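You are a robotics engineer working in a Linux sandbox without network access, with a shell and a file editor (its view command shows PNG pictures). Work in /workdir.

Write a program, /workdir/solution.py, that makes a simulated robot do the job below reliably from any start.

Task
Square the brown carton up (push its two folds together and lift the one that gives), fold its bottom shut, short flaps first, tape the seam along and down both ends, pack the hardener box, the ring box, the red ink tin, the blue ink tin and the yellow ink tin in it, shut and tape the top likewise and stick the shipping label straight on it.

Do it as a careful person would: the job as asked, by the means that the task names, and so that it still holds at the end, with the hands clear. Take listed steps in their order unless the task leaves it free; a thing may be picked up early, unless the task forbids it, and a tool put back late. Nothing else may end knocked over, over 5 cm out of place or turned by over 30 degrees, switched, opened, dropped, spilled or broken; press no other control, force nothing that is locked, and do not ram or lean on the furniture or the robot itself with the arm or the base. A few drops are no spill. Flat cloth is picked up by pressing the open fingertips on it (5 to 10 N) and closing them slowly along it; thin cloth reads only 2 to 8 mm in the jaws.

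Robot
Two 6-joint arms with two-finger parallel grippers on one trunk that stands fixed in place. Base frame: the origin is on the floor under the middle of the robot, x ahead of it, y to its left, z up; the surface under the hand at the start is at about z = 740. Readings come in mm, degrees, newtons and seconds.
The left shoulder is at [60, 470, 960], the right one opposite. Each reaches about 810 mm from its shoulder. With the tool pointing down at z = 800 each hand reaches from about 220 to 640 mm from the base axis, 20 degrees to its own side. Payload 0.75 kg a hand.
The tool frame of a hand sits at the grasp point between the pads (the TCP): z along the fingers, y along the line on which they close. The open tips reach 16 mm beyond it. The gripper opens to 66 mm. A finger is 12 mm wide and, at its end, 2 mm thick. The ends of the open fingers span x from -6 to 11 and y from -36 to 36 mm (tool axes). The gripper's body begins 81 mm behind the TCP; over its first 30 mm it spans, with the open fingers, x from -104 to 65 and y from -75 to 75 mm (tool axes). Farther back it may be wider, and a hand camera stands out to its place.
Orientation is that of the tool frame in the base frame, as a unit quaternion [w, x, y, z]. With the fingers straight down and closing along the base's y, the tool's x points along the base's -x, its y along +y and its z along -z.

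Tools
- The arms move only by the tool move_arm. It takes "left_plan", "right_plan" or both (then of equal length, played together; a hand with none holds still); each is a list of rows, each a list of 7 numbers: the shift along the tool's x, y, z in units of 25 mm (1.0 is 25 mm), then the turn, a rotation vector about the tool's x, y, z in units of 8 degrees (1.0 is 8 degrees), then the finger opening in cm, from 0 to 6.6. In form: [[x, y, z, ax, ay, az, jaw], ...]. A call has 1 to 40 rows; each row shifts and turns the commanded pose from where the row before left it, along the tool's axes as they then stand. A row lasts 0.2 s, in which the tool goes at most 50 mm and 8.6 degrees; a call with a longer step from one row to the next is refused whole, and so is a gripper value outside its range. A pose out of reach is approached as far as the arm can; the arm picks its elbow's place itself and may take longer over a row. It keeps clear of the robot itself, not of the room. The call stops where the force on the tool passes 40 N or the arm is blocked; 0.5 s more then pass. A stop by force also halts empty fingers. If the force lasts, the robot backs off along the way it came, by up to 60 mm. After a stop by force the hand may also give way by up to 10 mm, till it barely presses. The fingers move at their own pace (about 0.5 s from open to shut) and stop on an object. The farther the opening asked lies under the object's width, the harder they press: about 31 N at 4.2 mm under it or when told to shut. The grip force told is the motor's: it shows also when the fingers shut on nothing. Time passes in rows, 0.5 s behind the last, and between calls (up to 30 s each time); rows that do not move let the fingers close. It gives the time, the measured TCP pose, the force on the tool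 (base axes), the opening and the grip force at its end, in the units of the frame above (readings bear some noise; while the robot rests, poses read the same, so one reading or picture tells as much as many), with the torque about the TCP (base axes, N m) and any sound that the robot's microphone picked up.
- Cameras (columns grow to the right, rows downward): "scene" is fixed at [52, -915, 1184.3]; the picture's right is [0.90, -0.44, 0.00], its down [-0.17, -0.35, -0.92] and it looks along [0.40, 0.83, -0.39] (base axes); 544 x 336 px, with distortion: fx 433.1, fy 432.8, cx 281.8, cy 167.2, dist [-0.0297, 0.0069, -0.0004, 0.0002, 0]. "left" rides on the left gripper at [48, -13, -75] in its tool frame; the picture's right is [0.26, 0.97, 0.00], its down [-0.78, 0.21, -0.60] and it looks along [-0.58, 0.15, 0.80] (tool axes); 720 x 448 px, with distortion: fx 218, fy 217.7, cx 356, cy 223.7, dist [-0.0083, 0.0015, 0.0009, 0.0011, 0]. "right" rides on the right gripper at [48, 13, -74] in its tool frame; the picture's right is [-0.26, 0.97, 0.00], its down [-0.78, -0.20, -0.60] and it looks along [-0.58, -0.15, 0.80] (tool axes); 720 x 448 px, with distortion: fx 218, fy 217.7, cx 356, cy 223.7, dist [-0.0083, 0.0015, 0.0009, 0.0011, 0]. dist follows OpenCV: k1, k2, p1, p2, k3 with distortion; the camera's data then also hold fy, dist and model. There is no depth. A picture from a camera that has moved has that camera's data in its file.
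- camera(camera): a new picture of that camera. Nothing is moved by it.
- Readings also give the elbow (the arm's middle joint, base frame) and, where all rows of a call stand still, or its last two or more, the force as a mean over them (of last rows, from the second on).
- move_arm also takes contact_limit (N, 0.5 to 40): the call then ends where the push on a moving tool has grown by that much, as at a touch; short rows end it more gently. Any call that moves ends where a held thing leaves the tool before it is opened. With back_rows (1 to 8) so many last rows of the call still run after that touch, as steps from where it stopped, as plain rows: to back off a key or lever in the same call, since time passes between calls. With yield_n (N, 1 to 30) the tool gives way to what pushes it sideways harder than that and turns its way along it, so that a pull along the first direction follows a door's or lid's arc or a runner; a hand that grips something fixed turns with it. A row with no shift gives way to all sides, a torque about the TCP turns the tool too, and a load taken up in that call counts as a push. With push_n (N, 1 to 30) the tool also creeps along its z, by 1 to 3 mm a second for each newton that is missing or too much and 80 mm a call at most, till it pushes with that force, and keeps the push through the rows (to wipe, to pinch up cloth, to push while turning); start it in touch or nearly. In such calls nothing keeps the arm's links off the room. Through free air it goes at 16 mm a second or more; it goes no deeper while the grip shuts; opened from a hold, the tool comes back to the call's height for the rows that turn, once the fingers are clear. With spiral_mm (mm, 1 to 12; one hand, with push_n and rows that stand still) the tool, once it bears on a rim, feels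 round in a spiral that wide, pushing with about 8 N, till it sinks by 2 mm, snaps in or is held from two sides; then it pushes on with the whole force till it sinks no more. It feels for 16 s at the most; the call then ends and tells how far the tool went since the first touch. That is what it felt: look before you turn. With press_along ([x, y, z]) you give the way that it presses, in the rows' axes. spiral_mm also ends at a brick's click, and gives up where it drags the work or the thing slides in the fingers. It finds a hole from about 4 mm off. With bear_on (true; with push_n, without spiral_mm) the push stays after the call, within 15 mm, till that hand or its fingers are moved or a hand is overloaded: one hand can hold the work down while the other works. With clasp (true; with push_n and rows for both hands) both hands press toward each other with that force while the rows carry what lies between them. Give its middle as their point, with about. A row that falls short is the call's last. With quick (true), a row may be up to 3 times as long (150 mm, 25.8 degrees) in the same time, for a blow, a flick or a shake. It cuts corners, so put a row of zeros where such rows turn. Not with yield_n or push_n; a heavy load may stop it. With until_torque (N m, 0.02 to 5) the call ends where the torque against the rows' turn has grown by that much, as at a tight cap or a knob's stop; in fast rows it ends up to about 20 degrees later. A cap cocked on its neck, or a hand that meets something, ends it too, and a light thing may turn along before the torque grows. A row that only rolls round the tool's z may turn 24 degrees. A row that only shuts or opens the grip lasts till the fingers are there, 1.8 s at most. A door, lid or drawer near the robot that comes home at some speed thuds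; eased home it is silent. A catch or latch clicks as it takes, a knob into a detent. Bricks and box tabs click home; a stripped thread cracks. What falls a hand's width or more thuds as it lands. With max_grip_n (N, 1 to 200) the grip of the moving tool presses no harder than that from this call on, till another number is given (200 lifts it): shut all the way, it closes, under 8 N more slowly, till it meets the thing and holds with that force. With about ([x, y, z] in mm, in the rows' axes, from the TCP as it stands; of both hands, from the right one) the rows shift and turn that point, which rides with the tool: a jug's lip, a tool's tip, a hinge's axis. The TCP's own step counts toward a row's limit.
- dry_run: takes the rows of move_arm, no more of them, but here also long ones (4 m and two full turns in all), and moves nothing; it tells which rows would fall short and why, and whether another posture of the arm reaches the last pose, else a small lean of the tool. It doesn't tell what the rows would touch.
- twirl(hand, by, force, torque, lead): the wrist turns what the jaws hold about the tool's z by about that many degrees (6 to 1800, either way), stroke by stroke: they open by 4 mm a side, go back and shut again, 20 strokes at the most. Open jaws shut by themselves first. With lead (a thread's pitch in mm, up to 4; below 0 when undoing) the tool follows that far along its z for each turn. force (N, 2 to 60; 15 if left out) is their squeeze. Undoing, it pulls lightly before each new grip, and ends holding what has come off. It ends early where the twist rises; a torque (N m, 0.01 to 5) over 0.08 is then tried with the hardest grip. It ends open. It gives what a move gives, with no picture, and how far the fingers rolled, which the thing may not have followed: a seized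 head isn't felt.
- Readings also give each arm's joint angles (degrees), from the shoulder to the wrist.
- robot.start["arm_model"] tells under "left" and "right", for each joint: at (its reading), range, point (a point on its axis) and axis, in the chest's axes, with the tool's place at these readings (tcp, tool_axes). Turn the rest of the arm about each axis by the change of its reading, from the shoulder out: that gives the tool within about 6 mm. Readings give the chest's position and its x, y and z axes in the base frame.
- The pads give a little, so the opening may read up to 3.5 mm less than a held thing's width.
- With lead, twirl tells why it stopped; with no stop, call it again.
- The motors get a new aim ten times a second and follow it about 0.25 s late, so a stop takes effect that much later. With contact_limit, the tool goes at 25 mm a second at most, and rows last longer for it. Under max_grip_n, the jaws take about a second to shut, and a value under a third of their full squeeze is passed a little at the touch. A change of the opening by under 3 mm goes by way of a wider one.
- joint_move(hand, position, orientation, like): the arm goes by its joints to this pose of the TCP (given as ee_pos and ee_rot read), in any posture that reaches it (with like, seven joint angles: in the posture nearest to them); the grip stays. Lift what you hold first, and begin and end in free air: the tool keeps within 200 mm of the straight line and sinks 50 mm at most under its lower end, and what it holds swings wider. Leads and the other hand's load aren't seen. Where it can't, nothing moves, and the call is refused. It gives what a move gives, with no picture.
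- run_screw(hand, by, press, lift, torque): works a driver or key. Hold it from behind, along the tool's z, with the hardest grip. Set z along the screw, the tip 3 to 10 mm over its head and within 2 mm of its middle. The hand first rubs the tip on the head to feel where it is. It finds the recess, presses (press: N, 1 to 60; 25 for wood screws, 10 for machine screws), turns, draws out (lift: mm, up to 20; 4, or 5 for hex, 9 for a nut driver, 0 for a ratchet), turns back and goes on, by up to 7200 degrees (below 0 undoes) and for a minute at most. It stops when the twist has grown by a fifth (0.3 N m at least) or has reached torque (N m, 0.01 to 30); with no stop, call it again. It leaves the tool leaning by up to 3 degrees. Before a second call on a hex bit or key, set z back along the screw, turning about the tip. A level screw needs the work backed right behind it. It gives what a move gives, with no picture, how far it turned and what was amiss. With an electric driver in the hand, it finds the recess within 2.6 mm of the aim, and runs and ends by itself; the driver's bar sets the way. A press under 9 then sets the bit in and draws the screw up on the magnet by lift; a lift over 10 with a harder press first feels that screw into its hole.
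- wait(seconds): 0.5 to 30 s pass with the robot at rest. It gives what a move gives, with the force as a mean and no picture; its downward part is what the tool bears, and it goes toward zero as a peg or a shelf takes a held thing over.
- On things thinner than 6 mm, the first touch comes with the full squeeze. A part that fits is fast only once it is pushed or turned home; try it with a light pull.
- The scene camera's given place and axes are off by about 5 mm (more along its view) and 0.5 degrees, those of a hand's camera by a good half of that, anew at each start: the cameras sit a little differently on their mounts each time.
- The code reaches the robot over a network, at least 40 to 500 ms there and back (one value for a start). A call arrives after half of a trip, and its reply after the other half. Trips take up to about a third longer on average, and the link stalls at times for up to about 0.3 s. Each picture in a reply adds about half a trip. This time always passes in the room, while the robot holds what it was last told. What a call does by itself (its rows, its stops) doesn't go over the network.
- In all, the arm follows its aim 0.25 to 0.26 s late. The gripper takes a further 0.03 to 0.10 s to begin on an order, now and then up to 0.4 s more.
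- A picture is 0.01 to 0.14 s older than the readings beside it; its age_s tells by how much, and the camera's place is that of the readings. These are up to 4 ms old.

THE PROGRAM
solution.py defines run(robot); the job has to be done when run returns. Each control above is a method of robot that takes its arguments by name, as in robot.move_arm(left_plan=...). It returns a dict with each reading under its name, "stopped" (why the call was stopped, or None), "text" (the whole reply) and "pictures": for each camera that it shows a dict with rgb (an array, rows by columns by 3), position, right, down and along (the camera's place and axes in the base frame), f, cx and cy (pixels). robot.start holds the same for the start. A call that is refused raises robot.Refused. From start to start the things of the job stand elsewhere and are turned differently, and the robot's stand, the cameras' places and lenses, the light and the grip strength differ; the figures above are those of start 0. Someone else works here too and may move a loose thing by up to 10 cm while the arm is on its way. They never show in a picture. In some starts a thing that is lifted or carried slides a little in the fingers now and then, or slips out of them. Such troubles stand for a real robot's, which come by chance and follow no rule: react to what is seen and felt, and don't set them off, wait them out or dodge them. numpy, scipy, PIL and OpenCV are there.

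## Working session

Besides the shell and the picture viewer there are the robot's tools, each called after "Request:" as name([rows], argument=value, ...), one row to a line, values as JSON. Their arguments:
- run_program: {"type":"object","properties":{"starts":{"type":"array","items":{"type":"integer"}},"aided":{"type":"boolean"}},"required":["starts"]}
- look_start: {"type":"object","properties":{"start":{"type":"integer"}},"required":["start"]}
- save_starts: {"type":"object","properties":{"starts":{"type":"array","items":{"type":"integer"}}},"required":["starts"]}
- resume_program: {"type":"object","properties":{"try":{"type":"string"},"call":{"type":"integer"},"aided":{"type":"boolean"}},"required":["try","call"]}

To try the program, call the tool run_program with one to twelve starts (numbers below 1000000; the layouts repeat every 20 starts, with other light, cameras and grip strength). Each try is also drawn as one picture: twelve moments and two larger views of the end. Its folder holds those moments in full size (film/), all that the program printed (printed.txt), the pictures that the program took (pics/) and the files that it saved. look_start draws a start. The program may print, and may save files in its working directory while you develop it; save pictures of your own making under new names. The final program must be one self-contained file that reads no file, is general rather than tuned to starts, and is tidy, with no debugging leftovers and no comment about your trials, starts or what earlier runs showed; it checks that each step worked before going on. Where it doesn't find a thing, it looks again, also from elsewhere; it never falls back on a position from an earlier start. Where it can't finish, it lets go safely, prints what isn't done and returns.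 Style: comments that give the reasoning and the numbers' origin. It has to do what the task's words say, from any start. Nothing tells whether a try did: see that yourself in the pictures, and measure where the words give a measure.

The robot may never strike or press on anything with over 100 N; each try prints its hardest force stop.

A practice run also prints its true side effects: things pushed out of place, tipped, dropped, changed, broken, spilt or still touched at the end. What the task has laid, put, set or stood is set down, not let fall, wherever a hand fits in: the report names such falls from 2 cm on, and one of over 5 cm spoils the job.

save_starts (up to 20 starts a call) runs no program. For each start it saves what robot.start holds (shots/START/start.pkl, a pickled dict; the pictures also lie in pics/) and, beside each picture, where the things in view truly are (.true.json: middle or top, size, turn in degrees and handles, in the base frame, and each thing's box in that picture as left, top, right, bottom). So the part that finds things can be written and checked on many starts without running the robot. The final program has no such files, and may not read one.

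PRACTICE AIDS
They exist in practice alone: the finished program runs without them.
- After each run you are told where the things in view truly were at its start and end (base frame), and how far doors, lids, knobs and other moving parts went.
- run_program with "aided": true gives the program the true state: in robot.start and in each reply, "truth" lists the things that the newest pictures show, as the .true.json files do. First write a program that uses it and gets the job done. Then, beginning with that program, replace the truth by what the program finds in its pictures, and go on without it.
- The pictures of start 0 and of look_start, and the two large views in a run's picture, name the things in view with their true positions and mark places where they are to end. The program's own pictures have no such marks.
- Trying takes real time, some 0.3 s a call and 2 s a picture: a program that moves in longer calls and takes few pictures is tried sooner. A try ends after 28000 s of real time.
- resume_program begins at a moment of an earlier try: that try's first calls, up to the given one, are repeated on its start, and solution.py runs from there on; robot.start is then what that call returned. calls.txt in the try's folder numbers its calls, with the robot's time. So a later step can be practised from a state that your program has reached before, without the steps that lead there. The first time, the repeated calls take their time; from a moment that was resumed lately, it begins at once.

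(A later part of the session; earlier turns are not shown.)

```bash
cd /workdir; wc -l src/*.py; ls exp tools
```

```text
   175 src/a_geom.py
   275 src/b_robot.py
   122 src/c_view.py
   211 src/d_room.py
   127 src/dev.py
    77 src/e_carton.py
   183 src/f_fit.py
   107 src/g_things.py
   229 src/h_survey.py
   175 src/i_items.py
   135 src/j_square.py
   101 src/k_turn.py
   115 src/l_flaps.py
   216 src/m_tape.py
   132 src/n_pack.py
   153 src/o_label.py
    90 src/p_job.py
  2623 total
exp:
e1.py
e10.py
e11.py
e12.py
e13.py
e14.py
e15.py
e16.py
e17.py
e18.py
e19.py
e2.py
e20.py
e21.py
e22.py
e23.py
e24.py
e25.py
e26.py
e27.py
e28.py
e29.py
e3.py
e4.py
e5.py
e6.py
e7.py
e8.py
e9.py
p1.py
p2.py
p3.py
p4.py
p5.py
p6.py
p7.py
s1.py

tools:
d.sh
lib.py
mock.py
mock_extra.py
mockall.sh
mont.py
```

```bash
cd /workdir; cat src/a_geom.py src/b_robot.py
```

```text
import copy
import re
from contextlib import suppress
from itertools import product

import cv2
import numpy as np
from scipy.optimize import least_squares
from scipy.spatial.transform import Rotation

# ----------------------------------------------------------------------------------------------
# Geometry. Lengths are in mm, angles in degrees, in the robot's base frame unless said otherwise.
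# ----------------------------------------------------------------------------------------------

X, Y, Z = np.eye(3)
TABLE = 740.0


def vec(*numbers):
    return np.array(numbers, float)


def unit(v):
    v = np.asarray(v, float)
    return v / np.linalg.norm(v)


def rot(axis, degrees):
    return Rotation.from_rotvec(unit(axis) * np.radians(degrees)).as_matrix()


def rotvec(R):
    return np.degrees(Rotation.from_matrix(R).as_rotvec())


def from_rotvec(degrees):
    return Rotation.from_rotvec(np.radians(degrees)).as_matrix()


def cos(degrees):
    return np.cos(np.radians(degrees))


def sin(degrees):
    return np.sin(np.radians(degrees))


def atan2(y, x):
    return np.degrees(np.arctan2(y, x))


def rot_x(a):
    c, s = cos(a), sin(a)
    return np.array([[1, 0, 0], [0, c, -s], [0, s, c]])


def rot_y(a):
    c, s = cos(a), sin(a)
    return np.array([[c, 0, s], [0, 1, 0], [-s, 0, c]])


def rot_z(a):
    c, s = cos(a), sin(a)
    return np.array([[c, -s, 0], [s, c, 0], [0, 0, 1]])


def wrap(degrees, period=360.0):
    return (degrees + period / 2) % period - period / 2


def heading(degrees):
    return vec(cos(degrees), sin(degrees), 0)


def axes(z, x):
    """The orientation whose z is `z` and whose x lies as near to `x` as it can."""
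    z = unit(z)
    x = unit(np.asarray(x, float) - z * np.dot(x, z))
    return np.column_stack([x, np.cross(z, x), z])


class Pose:
    """A rigid frame: position p and rotation matrix R."""

    def __init__(self, p=(0, 0, 0), R=np.eye(3)):
        self.p = np.array(p, float)
        self.R = np.array(R, float)

    def __matmul__(self, other):
        if isinstance(other, Pose):
            return Pose(self.p + self.R @ other.p, self.R @ other.R)
        return np.asarray(other, float) @ self.R.T + self.p

    def inv(self):
        return Pose(-self.R.T @ self.p, self.R.T)

    def moved(self, shift):
        return Pose(self.p + shift, self.R)

    def ahead(self, mm):
        """Shifted along its own z: for a tool, along the fingers."""
        return Pose(self.p + mm * self.R[:, 2], self.R)

    def turned(self, R, about=None):
        about = self.p if about is None else about
        return Pose(about + R @ (self.p - about), R @ self.R)

    def toward(self, other, part):
        return Pose(self.p + part * (other.p - self.p),
                    self.R @ from_rotvec(part * rotvec(self.R.T @ other.R)))

    @property
    def yaw(self):
        return atan2(self.R[1, 0], self.R[0, 0])


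# Link lengths and joint ranges, as robot.start["arm_model"] gives them (its third joint is rigid).
UPPER_ARM = vec(59.55, 0, 300)
FOREARM = 300.0
HAND = 199.8
JOINT_MIN = vec(-175, -104, 2, -175, -105, -175)
JOINT_MAX = vec(175, 70, 178, 175, 126, 175)
SHOULDER = {"left": vec(60, 470, 960), "right": vec(60, -470, 960)}
MIRROR = {"left": -1.0, "right": 1.0}


def chain(side, q):
    """Tool pose, and a point on each joint's axis with that axis, at joint angles q."""
    s = MIRROR[side]
    R0 = rot_z(s * q[0])
    R1 = R0 @ rot_y(q[1])
    R2 = R1 @ rot_y(q[2])
    R3 = R2 @ rot_z(s * q[3])
    R5 = R3 @ rot_y(q[4]) @ rot_z(s * q[5])
    elbow = SHOULDER[side] + R1 @ UPPER_ARM
    wrist = elbow + FOREARM * R2[:, 2]
    points = np.array([SHOULDER[side], SHOULDER[side], elbow, wrist, wrist, wrist])
    joint_axes = np.array([s * Z, R0[:, 1], R0[:, 1], s * R2[:, 2], R3[:, 1], s * R5[:, 2]])
    return Pose(wrist + HAND * R5[:, 2], R5), points, joint_axes


def forward(side, q):
    return chain(side, q)[0]


def jacobian(side, q):
    """Rows: the TCP's velocity (m) and spin per radian of each joint."""
    tool, points, joint_axes = chain(side, q)
    return np.vstack([np.cross(joint_axes, (tool.p - points) / 1000).T, joint_axes.T])


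def inverse(side, pose, near=None):
    """Joint angles for a tool pose, elbow up. Of the two wrist postures it gives the one nearest
    to `near`, or the one with the wrist bent forward. Out of reach, the arm is stretched."""
    s = MIRROR[side]
    w = pose.p - HAND * pose.R[:, 2] - SHOULDER[side]
    bearing = atan2(w[1], w[0])
    upper, offset = np.linalg.norm(UPPER_ARM), atan2(UPPER_ARM[0], UPPER_ARM[2])
    bend = np.degrees(np.arccos(np.clip(
        (w @ w - upper ** 2 - FOREARM ** 2) / (2 * upper * FOREARM), -1, 1)))
    lean = atan2(np.hypot(w[0], w[1]), w[2]) - atan2(FOREARM * sin(bend), upper + FOREARM * cos(bend))
    arm = [s * bearing, lean - offset, bend + offset]
    M = (rot_z(bearing) @ rot_y(lean + bend)).T @ pose.R
    roll, pitch = atan2(M[1, 2], M[0, 2]), atan2(np.hypot(M[0, 2], M[1, 2]), M[2, 2])
    spin = atan2(M[2, 1], -M[2, 0])
    postures = [vec(*arm, s * roll, pitch, s * spin),
                vec(*arm, wrap(s * roll + 180), -pitch, wrap(s * spin + 180))]
    if near is None:
        return postures[0]
    return min(postures, key=lambda q: np.abs(wrap(q - near)).sum())


def joint_margin(q):
    """Degrees to the nearest joint limit; the elbow's is where the arm is stretched (11.2)."""
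    return min((q - JOINT_MIN).min(), (JOINT_MAX - q).min(), q[2] - 12.0)


# ----------------------------------------------------------------------------------------------
# The arms
# ----------------------------------------------------------------------------------------------

SIDES = ("left", "right")
OPEN = 66.0
TIP = 16.0                      # the fingertips lie this far beyond the TCP
HEEL, TOE = vec(-3.5, 0, TIP), vec(8, 0, TIP)       # their two corners

# A joint stops short of its command by its friction (degrees, from command minus reading in slow
# free moves); the two lifting joints also hang a little below it.
FRICTION = vec(0.22, 0.6, 0.52, 0.15, 0.12, 0.35)
DROOP = vec(0, -0.2, -0.1, 0, 0, 0)
# Degrees that a joint gives per N m (command minus reading against the force, pushing on things).
COMPLIANCE = vec(0.75, 0.28, 0.25, 0.55, 0.33, 3.0)


class Trouble(Exception):
    """A step could not be done."""


class Slipped(Trouble):
    """A thing has left the hand."""

    def __init__(self, thing):
        super().__init__(f"the {thing.name} slipped out of the hand")


def gravity_torques(side, q):
    """N m about each joint from the weight of three links of about 0.8 kg."""
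    tool, points, joint_axes = chain(side, q)
    shoulder, elbow, wrist = points[1:4]
    middles = [(1, shoulder + 0.72 * (elbow - shoulder)), (2, elbow + 0.62 * (wrist - elbow)),
               (5, wrist + 0.5 * (tool.p - wrist))]
    torques = np.zeros(6)
    for last, middle in middles:
        about = (np.cross((middle - points) / 1000, -8.0 * Z) * joint_axes).sum(1)
        torques[:last + 1] += about[:last + 1]
    return torques


def camera_pose(picture):
    return Pose(picture["position"], axes(picture["along"], picture["right"]))


class Arm:
    """One arm. `pose` and `goal` are where the tool truly is and is meant to be; `aim` is the
    pose that the robot has been commanded, which leads the goal by the friction and by `bias`."""

    def __init__(self, side, reply):
        self.side = side
        self.offsets = np.zeros(6)          # true joint angle minus reading
        self.sag = np.zeros(6)              # the same, per N m of the arm's weight
        self.base = Pose()                  # how the whole arm is off its given place
        self.bias = np.zeros(6)
        self.lead = np.zeros(6)
        self.touch_point = TIP * Z          # where the tool touches the work (tool frame)
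        self.load, self.load_point = 0.0, np.zeros(3)
        self.held = None                    # balls round what the hand holds (tool frame)
        self.jaw = OPEN
        self.read(reply)
        self.restart()
        self.eye = self.aim.inv() @ camera_pose(reply["pictures"][side])

    def read(self, reply):
        """The tool's pose reads steadier than the joint angles, so these only pick the posture."""
        s = self.side
        tool = Pose(reply[s + "_ee_pos"], Rotation.from_quat(np.roll(reply[s + "_ee_rot"], -1)).as_matrix())
        angles = np.delete(np.array(reply[s + "_joint angles"], float), 2)
        off = forward(s, angles)
        twist = np.r_[np.degrees(tool.p - off.p) / 1000, rotvec(tool.R @ off.R.T)]
        self.q = angles + np.linalg.pinv(jacobian(s, angles), 0.01) @ twist
        self.force = np.array(reply.get(s + "_mean force", reply[s + "_wrist_force"]), float)
        self.width = reply[s + "_width"]

    def restart(self):
        """After a stop the robot takes the measured pose as its command."""
        self.goal_q = self.q.copy()
        self.push = np.zeros(3)
        self.aim = forward(self.side, self.q)

    def error(self, q):
        return self.offsets + self.sag * gravity_torques(self.side, q)

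    def true(self, q):
        return self.base @ forward(self.side, q + self.error(q))

    @property
    def pose(self):
        return self.true(self.q)

    @property
    def goal(self):
        return self.true(self.goal_q)

    def joints_for(self, pose, near=None):
        q = inverse(self.side, self.base.inv() @ pose, near)
        return q - self.error(q)

    def give(self, q, force, at):
        """How far the joints give when the tool's point `at` pushes with a force."""
        lever = forward(self.side, q).R @ at / 1000
        return COMPLIANCE * (jacobian(self.side, q).T @ np.r_[force, np.cross(lever, force)])

    def shortfall(self):
        """What the touch point lacks of its goal (mm), and the push that would make up for it."""
        lack = self.goal @ self.touch_point - self.pose @ self.touch_point
        here = forward(self.side, self.q) @ self.touch_point
        yields = np.column_stack([forward(self.side, self.q + self.give(self.q, force, self.touch_point))
                                  @ self.touch_point - here for force in (X, Y, Z)])
        # The added 1 mm/N keeps the push small along a stretched arm, which hardly yields.
        return lack, np.linalg.solve(yields + np.eye(3), lack)

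    def row_to(self, q, push):
        """The row that takes the command on to joint angles q, pushing with a force."""
        self.lead = np.clip(self.lead + 4 * (q - self.goal_q), -FRICTION, FRICTION)
        self.goal_q, self.push = q, push
        ahead = (self.lead + DROOP + self.bias + self.give(q, push, self.touch_point)
                 + self.give(q, self.load * Z, self.load_point))
        step = self.aim.inv() @ forward(self.side, q + ahead)
        step = Pose().toward(step, 1 / max(1, np.linalg.norm(step.p) / 49, np.linalg.norm(rotvec(step.R)) / 8.5))
        self.aim = self.aim @ step
        return [*map(float, step.p / 25), *map(float, rotvec(step.R) / 8), self.jaw / 10]


class Press(Pose):
    """A goal at which the tool also pushes with a force (N, base axes)."""

    def __init__(self, pose, force):
        super().__init__(pose.p, pose.R)
        self.force = np.array(force, float)


class Swing:
    """A goal that is reached by turning the joints evenly, not along a straight line."""

    def __init__(self, pose, near=None):
        self.pose, self.near = pose, near


class Rig:
    def __init__(self, robot):
        self.robot = robot
        self.arms = {side: Arm(side, robot.start) for side in SIDES}
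        self.left, self.right = self.arms["left"], self.arms["right"]
        self.mounts = {camera: Pose() for camera in (*SIDES, "scene")}      # true pose in the told one
        self.white = {camera: np.full(3, 200.0) for camera in self.mounts}  # the table's colour
        self.heard = ""

    def leg(self, arm, q, goal, count):
        """Joint angles of `count` rows from q to a goal."""
        parts = np.arange(1, count + 1) / count
        if isinstance(goal, Swing):
            goal = arm.joints_for(goal.pose, goal.near)
        if not isinstance(goal, Pose):
            return [q + part * (goal - q) for part in parts]
        start, track = arm.true(q), []
        for part in parts:
            q = arm.joints_for(start.toward(goal, part), q)
            track.append(q)
        return track

    def move(self, left=None, right=None, step=36.0, turn=6.5, **options):
        """Take one or both hands through their goals together, by at most `step` mm and `turn`
        degrees a row (the rest up to the robot's 50 mm and 8.6 degrees is for the friction lead).
        Gives the reason if the robot stopped on the way."""
        ways = {self.arms[s]: w if isinstance(w, list) else [w]
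                for s, w in zip(SIDES, (left, right)) if w is not None}
        tracks = {arm: [(arm.goal_q, arm.push)] for arm in ways}
        for k in range(max(map(len, ways.values()))):
            goals = {arm: way[min(k, len(way) - 1)] for arm, way in ways.items()}
            pushes = {arm: getattr(goal, "force", np.zeros(3)) for arm, goal in goals.items()}
            count = int(1 + max(np.linalg.norm(pushes[arm] - tracks[arm][-1][1]) for arm in ways) // 5)
            while True:
                legs = {arm: self.leg(arm, tracks[arm][-1][0], goals[arm], count) for arm in ways}
                excess = 0.0
                for arm, leg in legs.items():
                    poses = [forward(arm.side, q) for q in [tracks[arm][-1][0]] + leg]
                    for a, b in zip(poses, poses[1:]):
                        excess = max(excess, np.linalg.norm(b.p - a.p) / step,
                                     np.linalg.norm(rotvec(a.R.T @ b.R)) / turn)
                if excess <= 1.02:
                    break
                count = max(count + 1, int(count * excess))
            for arm, leg in legs.items():
                tracks[arm] += zip(leg, np.linspace(tracks[arm][-1][1], pushes[arm], count + 1)[1:])
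        for arm, track in tracks.items():
            worst = min((q for q, _ in track[1:]), key=joint_margin)
            if joint_margin(worst) < 0.5:
                raise Trouble(f"the {arm.side} arm does not reach {forward(arm.side, worst).p.round()} ({worst.round()})")
        first = 1
        while first < len(track):
            stopped = self.send({arm: track[first:first + 40] for arm, track in tracks.items()}, options)
            if not stopped:
                first += 40
            elif "left the tool" in stopped and all(arm.held is None for arm in tracks):
                # The robot also stops when a flap gives way between the jaws.
                first += int(re.search(r"row (\d+)", stopped)[1])
            else:
                return stopped
        return None

    def work(self, limit=8.0, within=5.0, step=10.0, **ways):
        """Like move, against work that resists: the arms yield by up to 7 mm a newton, so after
        each goal they push harder, by `limit` N at most, toward what they lack of it."""
        extra = {side: np.zeros(3) for side in ways}
        for goals in zip(*ways.values()):
            for _ in range(3):
                self.move(step=step, **{side: Press(goal, getattr(goal, "force", 0) + extra[side])
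                                        for side, goal in zip(ways, goals)})
                worst = 0.0
                for side in ways:
                    lack, push = self.arms[side].shortfall()
                    worst = max(worst, np.linalg.norm(lack))
                    extra[side] += 0.9 * push
                    extra[side] /= max(1, np.linalg.norm(extra[side]) / limit)
                note("work", (worst, *extra.values()))
                if worst < within:
                    break
        return worst

    def send(self, tracks, options):
        before = {arm: (arm.aim, arm.goal_q, arm.push) for arm in tracks}
        plans = {arm.side + "_plan": [arm.row_to(*row) for row in track] for arm, track in tracks.items()}
        try:
            reply = self.robot.move_arm(**plans, **options)
        except self.robot.Refused as refusal:
            for arm in tracks:
                arm.aim, arm.goal_q, arm.push = before[arm]
            raise Trouble(f"a move was refused ({refusal})")
        for arm in self.arms.values():
            arm.read(reply)
        self.heard += str(reply.get("heard", ""))
        stopped = reply["stopped"] or ("out of reach" if "out of reach" in reply["text"] else None)
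        if stopped:
            for arm in self.arms.values():
                arm.restart()
        return stopped

    def by_joints(self, arm, q):
        aim = forward(arm.side, q)
        try:
            arm.read(self.robot.joint_move(hand=arm.side, position=aim.p.tolist(), like=np.insert(q, 2, 0).tolist(),
                                           orientation=np.roll(Rotation.from_matrix(aim.R).as_quat(), 1).tolist()))
        except self.robot.Refused as refusal:
            raise Trouble(f"a move was refused ({refusal})")
        arm.aim, arm.goal_q = aim, q

    def stay(self, arm, rows=1, **options):
        return self.send({arm: [(arm.goal_q, arm.push)] * rows}, options)

    def settle(self, *arms, within=2.0, tries=2):
        """In free air: make up for what the joints still lack of their goal."""
        for _ in range(tries):
            off = [arm for arm in arms if np.linalg.norm(arm.pose.p - arm.goal.p) > within
                   or np.abs(arm.q - arm.goal_q).max() > 0.4 * within]
            if not off:
                return
            tracks = {}
            for arm in off:
                lack = arm.goal_q - arm.q
                arm.bias += 0.6 * np.clip(lack, -4, 4)
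                tracks[arm] = [(arm.q + lack / 2, arm.push), (arm.goal_q, arm.push)]
                arm.goal_q = arm.q
            self.send(tracks, {})

    def grip(self, arm, opening, **options):
        arm.jaw = opening
        self.stay(arm, **options)
        return arm.width

    def look(self, camera):
        return View(self, camera, self.robot.camera(camera=camera)["pictures"][camera])
```

```bash
cd /workdir; cat src/c_view.py src/d_room.py src/e_carton.py
```

```text
# ----------------------------------------------------------------------------------------------
# Pictures
# ----------------------------------------------------------------------------------------------

# A finger as its hand's camera sees it: z, half width and thickness of some sections. The rail
# that carries the fingers covers the picture from this part of its height on.
FINGER = [(17, 8, 3), (-10, 16, 13), (-28, 22, 22), (-40, 26, 29), (-52, 28, 32), (-76, 20, 34)]
RAIL_ROW = 0.9
SPHERE = np.array([unit((x, y, z)) for x in (-1, 0, 1) for y in (-1, 0, 1) for z in (-1, 0, 1) if x or y or z])

# Paints once the table is white: hue, its tolerance, least and greatest saturation, least and
# greatest brightness (the table's is 1). The limits lie midway between a thing and its ground.
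PAINTS = {"card": (32, 9, 0.18, 0.55, 0.25, 9), "taped card": (32, 10, 0.18, 9, 0.14, 9),
          "tape": (30, 12, 0.55, 9, 0.05, 9), "orange": (20, 8, 0.42, 9, 0.2, 9),
          "red": (356, 13, 0.22, 9, 0.2, 9), "yellow": (50, 10, 0.25, 9, 0.4, 9),
          "blue": (224, 16, 0.18, 9, 0.18, 9), "bright blue": (224, 16, 0.27, 9, 0.62, 9),
          "green": (145, 30, 0.25, 9, 0.12, 9),
          "dark": (0, 999, -9, 0.45, -9, 0.62), "light": (0, 999, -9, 0.15, 0.6, 9)}


def ramp(x, middle, width):
    return np.clip((x - middle) / width + 0.5, 0, 1)


class View:
    """One picture with its lens and the pose of its camera (x right, y down, z along)."""

    def __init__(self, rig, camera, picture):
        self.rgb = np.ascontiguousarray(picture["rgb"])
        self.height, self.width = self.rgb.shape[:2]
        self.focal = vec(picture["f"], picture.get("fy", picture["f"]))
        self.centre = vec(picture["cx"], picture["cy"])
        self.dist = np.array(picture.get("dist", np.zeros(5)), float)
        self.told = camera_pose(picture)
        self.rig, self.camera = rig, camera
        self.arm = rig.arms.get(camera)
        if self.arm:
            self.q = self.arm.q
            self.crept = forward(camera, self.q).inv() @ self.told @ self.arm.eye.inv()     # since its reading
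        self.place()
        self.free = self.uncovered()
        self.paints = {}

    def paint(self, name):
        """How surely each pixel shows a paint, from 0 to 1."""
        if name not in self.paints:
            hue, tolerance, pale, deep, dark, bright = PAINTS[name]
            rgb = cv2.GaussianBlur(np.float32(self.rgb / self.rig.white[self.camera]), (0, 0), 0.6)
            h, s, v = cv2.split(cv2.cvtColor(rgb, cv2.COLOR_RGB2HSV))
            self.paints[name] = np.minimum.reduce([
                ramp(np.abs(wrap(h - hue)), tolerance, -5), ramp(s, pale, 0.16), ramp(s, deep, -0.1),
                ramp(v, dark, 0.15), ramp(v, bright, -0.15)])
        return self.paints[name]

    def place(self):
        """Put the camera where the calibration, as it now stands, has it."""
        if self.arm:
            self.tool = self.arm.true(self.q) @ self.crept
            self.pose = self.tool @ self.arm.eye @ self.rig.mounts[self.camera]
        else:
            self.pose = self.told @ self.rig.mounts[self.camera]

    def uncovered(self):
        """1 where no part of the robot is in the way."""
        free = np.ones((self.height, self.width), np.float32)
        for arm in self.rig.arms.values():
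            if arm is self.arm:
                free[int(RAIL_ROW * self.height):] = 0
                for side in (-1, 1):
                    self.fill(free, self.tool @ [(x, side * (arm.width / 2 + y), z) for z, half, thick in FINGER
                                                 for x in (-half, half) for y in (-1, thick)], 0)
                continue
            for ball in arm_balls(arm.side, arm.q + arm.offsets, arm.width):
                if (ball[:3] - self.pose.p) @ self.pose.R[:, 2] > 2 * ball[3]:
                    self.fill(free, ball[:3] + (ball[3] + 8) * SPHERE, 0)
        return free

    def fill(self, image, points, value, scale=1.0):
        """Paint the outline of a convex body into an image of `scale` times the picture's size."""
        pixels = self.project(points)
        pixels = (pixels[pixels[:, 0] > -9e3] + 0.5) * scale - 0.5
        if len(pixels) > 2:
            cv2.fillConvexPoly(image, cv2.convexHull(np.int32(np.round(pixels * 16))), value, shift=4)

    def project(self, points, pose=None):
        """Pixels of base-frame points. Points behind the camera land far outside the picture."""
        c = (pose or self.pose).inv() @ np.asarray(points, float)
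        xy = np.clip(c[..., :2] / np.maximum(c[..., 2:], 1e-3), -20, 20)
        x, y = xy[..., 0], xy[..., 1]
        k1, k2, p1, p2, k3 = self.dist
        r2 = np.minimum(x * x + y * y, 5.0)
        gain = 1 + r2 * (k1 + r2 * (k2 + r2 * k3))
        bent = np.stack([x * gain + 2 * p1 * x * y + p2 * (r2 + 2 * x * x),
                         y * gain + p1 * (r2 + 2 * y * y) + 2 * p2 * x * y], -1)
        return np.where(c[..., 2:] > 1, bent * self.focal + self.centre, -1e4)

    def rays(self, pixels, pose=None):
        K = np.array([[self.focal[0], 0, self.centre[0]], [0, self.focal[1], self.centre[1]], [0, 0, 1]])
        xy = cv2.undistortPoints(np.asarray(pixels, float).reshape(-1, 1, 2), K, self.dist)[:, 0]
        return np.column_stack([xy, np.ones(len(xy))]) @ (pose or self.pose).R.T

    def on_plane(self, pixels, point, normal=Z, pose=None):
        """Where the rays through pixels meet a plane."""
        rays, eye = self.rays(pixels, pose), (pose or self.pose).p
        return eye + rays * ((point - eye) @ normal / (rays @ normal))[:, None]

    def at_height(self, pixels, z, pose=None):
        return self.on_plane(pixels, z * Z, Z, pose)

    def inside(self, pixels, margin=2):
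        return ((pixels[..., 0] >= margin) & (pixels[..., 0] < self.width - 1 - margin)
                & (pixels[..., 1] >= margin) & (pixels[..., 1] < self.height - 1 - margin))


def sample(image, pixels):
    """The image's values at pixels (any shape x 2), interpolated."""
    flat = np.asarray(pixels, np.float32).reshape(-1, 2)
    parts = [cv2.remap(image, flat[i:i + 30000, None], None, cv2.INTER_LINEAR,
                       borderMode=cv2.BORDER_REPLICATE) for i in range(0, len(flat), 30000)]
    return np.concatenate(parts).reshape(pixels.shape[:-1] + image.shape[2:])


# ----------------------------------------------------------------------------------------------
# Clearance: the arms are sets of balls, everything else a set of blocks.
# ----------------------------------------------------------------------------------------------

def block(frame, x, y, z):
    """A block from its extents along a frame's axes, as (pose of its middle, half sizes)."""
    low, high = np.sort(np.array([x, y, z], float), axis=1).T
    return frame @ Pose((low + high) / 2), (high - low) / 2


TABLE_BLOCK = block(Pose(), (0, 1500), (-1500, 1500), (TABLE - 300, TABLE))
STAND_BLOCK = block(Pose(), (-300, 170), (-700, 700), (500, 833))


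def hand_balls(side, opening):
    """x, y, z and radius in the tool frame, measured in pictures of one hand by the other.
    The first FINGER_BALLS of them are the fingers."""
    balls = []
    for z, half_width, r in ((12, 7, 2.5), (3, 10, 4), (-10, 14, 6.5), (-28, 20, 10), (-52, 27, 14)):
        balls += [(a * (half_width - r), b * (opening / 2 + r), z, r) for a in (-1, 1) for b in (-1, 1)]
    balls += [(x, y, -86, 14) for x in (-7, 7) for y in np.linspace(-65, 65, 9)]
    balls += [(x, y, z, 16) for x, z in ((-99, -111), (-104, -119), (-76, -122), (-78, -129)) for y in (-11, 11)]
    balls += [(-52, 0, -125, 16), (-12, 0, -115, 33), (30, 0, -90, 12), (52, 13 * MIRROR[side], -82, 14),
              (0, 0, -160, 38), (0, 0, -HAND, 40)]
    return np.array(balls, float)


FINGER_BALLS = 20


def arm_balls(side, q, opening, held=None):
    """The balls of the hand, of what it holds and of the two links, in the base frame."""
    tool, points, _ = chain(side, q)
    balls = hand_balls(side, opening)
    if held is not None:
        balls = np.vstack([balls, held])
    links = np.vstack([np.linspace(points[3], points[2], 7)[1:], np.linspace(points[2], points[1], 6)[1:4]])
    return np.vstack([np.column_stack([tool @ balls[:, :3], balls[:, 3]]),
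                      np.column_stack([links, np.full(len(links), 40.0)])])


def gap_to_blocks(balls, blocks):
    if not blocks:
        return np.inf
    middles = np.array([pose.p for pose, _ in blocks])
    turns = np.array([pose.R for pose, _ in blocks])
    halves = np.array([half for _, half in blocks])
    beyond = np.abs((balls[None, :, :3] - middles[:, None]) @ turns) - halves[:, None]
    distance = np.linalg.norm(np.maximum(beyond, 0), axis=2) + np.minimum(beyond.max(2), 0)
    return (distance - balls[:, 3]).min()


LATTICE = np.array(list(product((-1, 0, 1), repeat=3)), float)


def gap_of_blocks(blocks, others):
    """Between two sets of blocks, judged at the corners and at the middles of edges and faces."""
    def specks(these):
        return np.pad(np.vstack([pose @ (LATTICE * half) for pose, half in these]), ((0, 0), (0, 1)))

    return min(gap_to_blocks(specks(blocks), others), gap_to_blocks(specks(others), blocks))


def gap_between(balls, others):
    distance = np.linalg.norm(balls[:, None, :3] - others[None, :, :3], axis=2)
    return (distance - balls[:, None, 3] - others[None, :, 3]).min()


def ease(arm, poses, blocks, opening=OPEN, held=None, touched=(), others=None, near=None):
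    """How freely an arm passes through tool poses: the least of its gaps (mm) and joint margins
    (degrees), with the joint angles at the first pose. The fingers may meet the `touched` blocks.
    Of the two wrist postures it takes the better, or the one nearest to `near`."""
    first = inverse(arm.side, poses[0], near)
    flipped = np.r_[first[:3], wrap(first[3] + 180), -first[4], wrap(first[5] + 180)]
    best = None
    for start in ([first, flipped] if near is None else [first]):
        track = [start]
        for pose in poses[1:]:
            q = inverse(arm.side, pose, track[-1])
            track.append(track[-1] + wrap(q - track[-1]))
        # With the wrist straight, its two rolls line up and must spin to follow a small turn.
        margin = min(min(joint_margin(q - arm.offsets) - 4, abs(q[4])) for q in track)
        if best is None or margin > best[0] + 10 or margin > best[0] < 10:
            best = margin, track
    room, track = best
    for q in track:
        if room < -30:
            break
        balls = arm_balls(arm.side, q, opening, held)
        room = min(room, gap_to_blocks(balls, [STAND_BLOCK, *blocks]),
                   gap_to_blocks(balls[FINGER_BALLS:], [TABLE_BLOCK, *touched]))
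        if others is not None:
            room = min(room, gap_between(balls, others) - 10)
    return room, track[0]


# About how far the hand's farthest part goes (mm) for each degree of each joint.
SWEEP = vec(10, 10, 8, 3.5, 3.8, 2)


def route(start, end, gap, wanted=25.0):
    """Joint angles (one row for each arm) to pass on the way from start to end so that gap(q)
    stays over `wanted`; near the two ends it may be as small as it is there. Two trees of free
    moves grow till they meet."""
    ends = [(q, gap(q) - 2) for q in (start, end)]
    if gap(end) < 0:
        raise Trouble("an arm has no room where it should go")

    def apart(a, b):
        return np.linalg.norm((a - b) * SWEEP, axis=-1).max(-1)

    def clear(q):
        return gap(q) >= min(wanted, *(there + 0.1 * apart(q, at) for at, there in ends))

    def reach(a, b):
        last = a
        for q in np.linspace(a, b, int(apart(a, b) / 15) + 2)[1:]:
            if not clear(q):
                return last, False
            last = q
        return b, True

    if reach(start, end)[1]:
        return [end]
    chance = np.random.default_rng(0)
    trees = [[start]], [[end]]
    for k in range(1500):
        spread = min(10 + k / 3, 90)
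        low = np.clip(np.minimum(start, end) - spread, JOINT_MIN + 12, JOINT_MAX - 6)
        high = np.clip(np.maximum(start, end) + spread, JOINT_MIN + 12, JOINT_MAX - 6)
        aim = chance.uniform(low, high)
        for tree in (trees[k % 2], trees[1 - k % 2]):
            branch = tree[np.argmin(apart(np.array([branch[-1] for branch in tree]), aim))]
            aim, met = reach(branch[-1], aim)
            tree.append(branch + [aim])
        if met:
            rest, way = trees[0][-1][1:] + trees[1][-1][-2::-1], [start]
            while rest:
                skip = next((i for i in range(len(rest) - 1, 0, -1) if reach(way[-1], rest[i])[1]), 0)
                way.append(rest[skip])
                rest = rest[skip + 1:]
            return way[1:]
    raise Trouble("an arm finds no free way")


def balls_of(arm, q=None):
    q = arm.q if q is None else q
    return arm_balls(arm.side, q + arm.offsets, max(arm.jaw, arm.width), arm.held)


def travel(rig, blocks, **ends):
    """Take one or both arms through free air to poses or to joint angles."""
    arms = [rig.arms[side] for side in ends]
    end = np.array([arm.joints_for(e) if isinstance(e, Pose) else e for arm, e in zip(arms, ends.values())])
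    resting = [balls_of(arm) for arm in rig.arms.values() if arm not in arms]
    blocks = [TABLE_BLOCK, STAND_BLOCK, *blocks]

    def gap(joints):
        moving = [balls_of(arm, q) for arm, q in zip(arms, joints)]
        return min(gap_to_blocks(np.vstack(moving), blocks), gap_between(*moving, *resting) - 10)

    def follow(way):
        stopped = rig.move(**{side: [joints[k] for joints in way] for k, side in enumerate(ends)})
        if stopped:
            raise Trouble(f"an arm was stopped on its way ({stopped})")

    now, way = np.array([arm.goal_q for arm in arms]), []
    for then in route(now, end, gap):
        # Rows cannot take a wrist through straight, so that bit is gone by the joints.
        bend = then[:, 4] - now[:, 4] + 1e-9
        straight, done = -now[:, 4] / bend, np.zeros((len(arms), 1))
        for k in np.argsort(straight):
            if 0 < straight[k] < 1:
                done = np.maximum(done, straight[k] - 7 / abs(bend[k]))
                follow([*way, now + done * (then - now)])
                done[k], way = min(straight[k] + 7 / abs(bend[k]), 1), []
                rig.by_joints(arms[k], (now + done * (then - now))[k])
        now, way = then, [*way, then]
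    follow(way)


def attitude(lean, azimuth, spin):
    """The tool pointing down, its x turned to the heading `spin`, then leaned so that its body
    goes toward the heading `azimuth`."""
    return rot(heading(azimuth + 90), lean) @ axes(-Z, heading(spin))


def homeward(arm, point):
    """The heading from a point to an arm's shoulder."""
    return atan2(*(SHOULDER[arm.side] - point)[1::-1])


def touching(point, R, contact=TIP * Z):
    """The tool pose of orientation R that brings the tool's point `contact` to a place."""
    return Pose(point - R @ contact, R)


def roomiest(options):
    """Of options that each begin with their room."""
    return max(options, key=lambda option: option[0], default=(-np.inf,))


def best(options, what, least=0.0):
    """What follows the room in the roomiest option."""
    choice = roomiest(options)
    note(what, choice)
    if choice[0] < least:
        raise Trouble(f"there is no room to {what}")
    return choice[1:]


# ----------------------------------------------------------------------------------------------
# The carton, squared up
# ----------------------------------------------------------------------------------------------

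BOARD = 3.5
HALF_LENGTH, HALF_WIDTH = 113.5, 83.5       # to the walls' outer faces
SHORT_HINGE, LONG_HINGE = 46.5, 50.5        # from the middle to the flaps' creases
HALF_HEIGHT = LONG_HINGE + BOARD / 2        # to the outer face of a shut end
FLAP = 80.0
ENDS, FLANKS = (0, 1), (2, 3)               # its walls, facing +x, -x, +y and -y
END_OF = {"left": 1, "right": 0}            # the walls on each hand's side
FLANK_OF = {"left": 2, "right": 3}


class Carton:
    """Its frame sits in its middle, x along its length and z toward the end that is worked on.
    The angles of that end's flaps are `upper` (0 open, 90 shut); `shear` turns the end walls."""

    name = "carton"

    def __init__(self, pose, upper=(0, 0, 0, 0), lower=(0, 0, 0, 0), shear=0.0):
        self.pose, self.upper, self.lower, self.shear = pose, np.array(upper, float), lower, shear

    def but(self, **changes):
        return Carton(**{**vars(self), **changes})

    def wall(self, k):
        """A frame in the middle of a wall, x pointing outward."""
        if k in ENDS:
            inner_face = Pose((HALF_LENGTH - BOARD) * heading(180 * k), rot_z(180 * k + self.shear))
        else:
            inner_face = Pose((HALF_WIDTH - BOARD) * heading(180 * k + 90 + self.shear), rot_z(180 * k + 90))
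        return self.pose @ inner_face @ Pose(BOARD / 2 * X)

    def flap(self, k, angle, upper=True):
        """A frame in the middle of a flap's crease: x out of its outer face, z toward its edge."""
        hinge = SHORT_HINGE if k in ENDS else LONG_HINGE
        return self.wall(k) @ Pose(R=rot_x(0 if upper else 180)) @ Pose(hinge * Z, rot_y(-angle))

    def wall_block(self, k):
        half, high = (HALF_WIDTH - 2, SHORT_HINGE) if k in ENDS else (HALF_LENGTH - 2, LONG_HINGE)
        return block(self.wall(k), (-BOARD / 2, BOARD / 2), (-half, half), (-high, high))

    def flap_block(self, k, upper=True):
        half = 76.5 if k in ENDS else 106.5
        frame = self.flap(k, (self.upper if upper else self.lower)[k], upper)
        return block(frame, (-BOARD / 2, BOARD / 2), (-half, half), (0, FLAP))

    @property
    def blocks(self):
        return [part for k in range(4) for part in (self.wall_block(k), self.flap_block(k), self.flap_block(k, False))]

    @property
    def rim(self):
        return [part for k in range(4) for part in (self.wall_block(k), self.flap_block(k))]

    @property
    def place(self):
        return vec(*self.pose.p[:2], self.pose.yaw)

    def at(self, x, y, yaw, tilt=np.eye(3), above=0.0):
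        """The same carton at another place, with its lowest point on or above the table."""
        turned = self.but(pose=Pose((x, y, 0), rot_z(yaw) @ tilt))
        lowest = min(pose.p[2] - np.abs(pose.R[2]) @ half for pose, half in turned.blocks)
        return turned.but(pose=turned.pose.moved((TABLE + above - lowest) * Z))


def on_table(x, y, yaw, height=0.0):
    return Pose((x, y, TABLE + height), rot_z(yaw))


def lying(x, y, yaw, angle):
    """The carton on its front wall, whose middle is at x, y, with the end walls raised by an angle."""
    r = HALF_WIDTH - BOARD
    return Carton(on_table(x, y, yaw) @ Pose((r * cos(angle), 0, BOARD + r * sin(angle)), rot_x(90)), shear=angle - 90)
```

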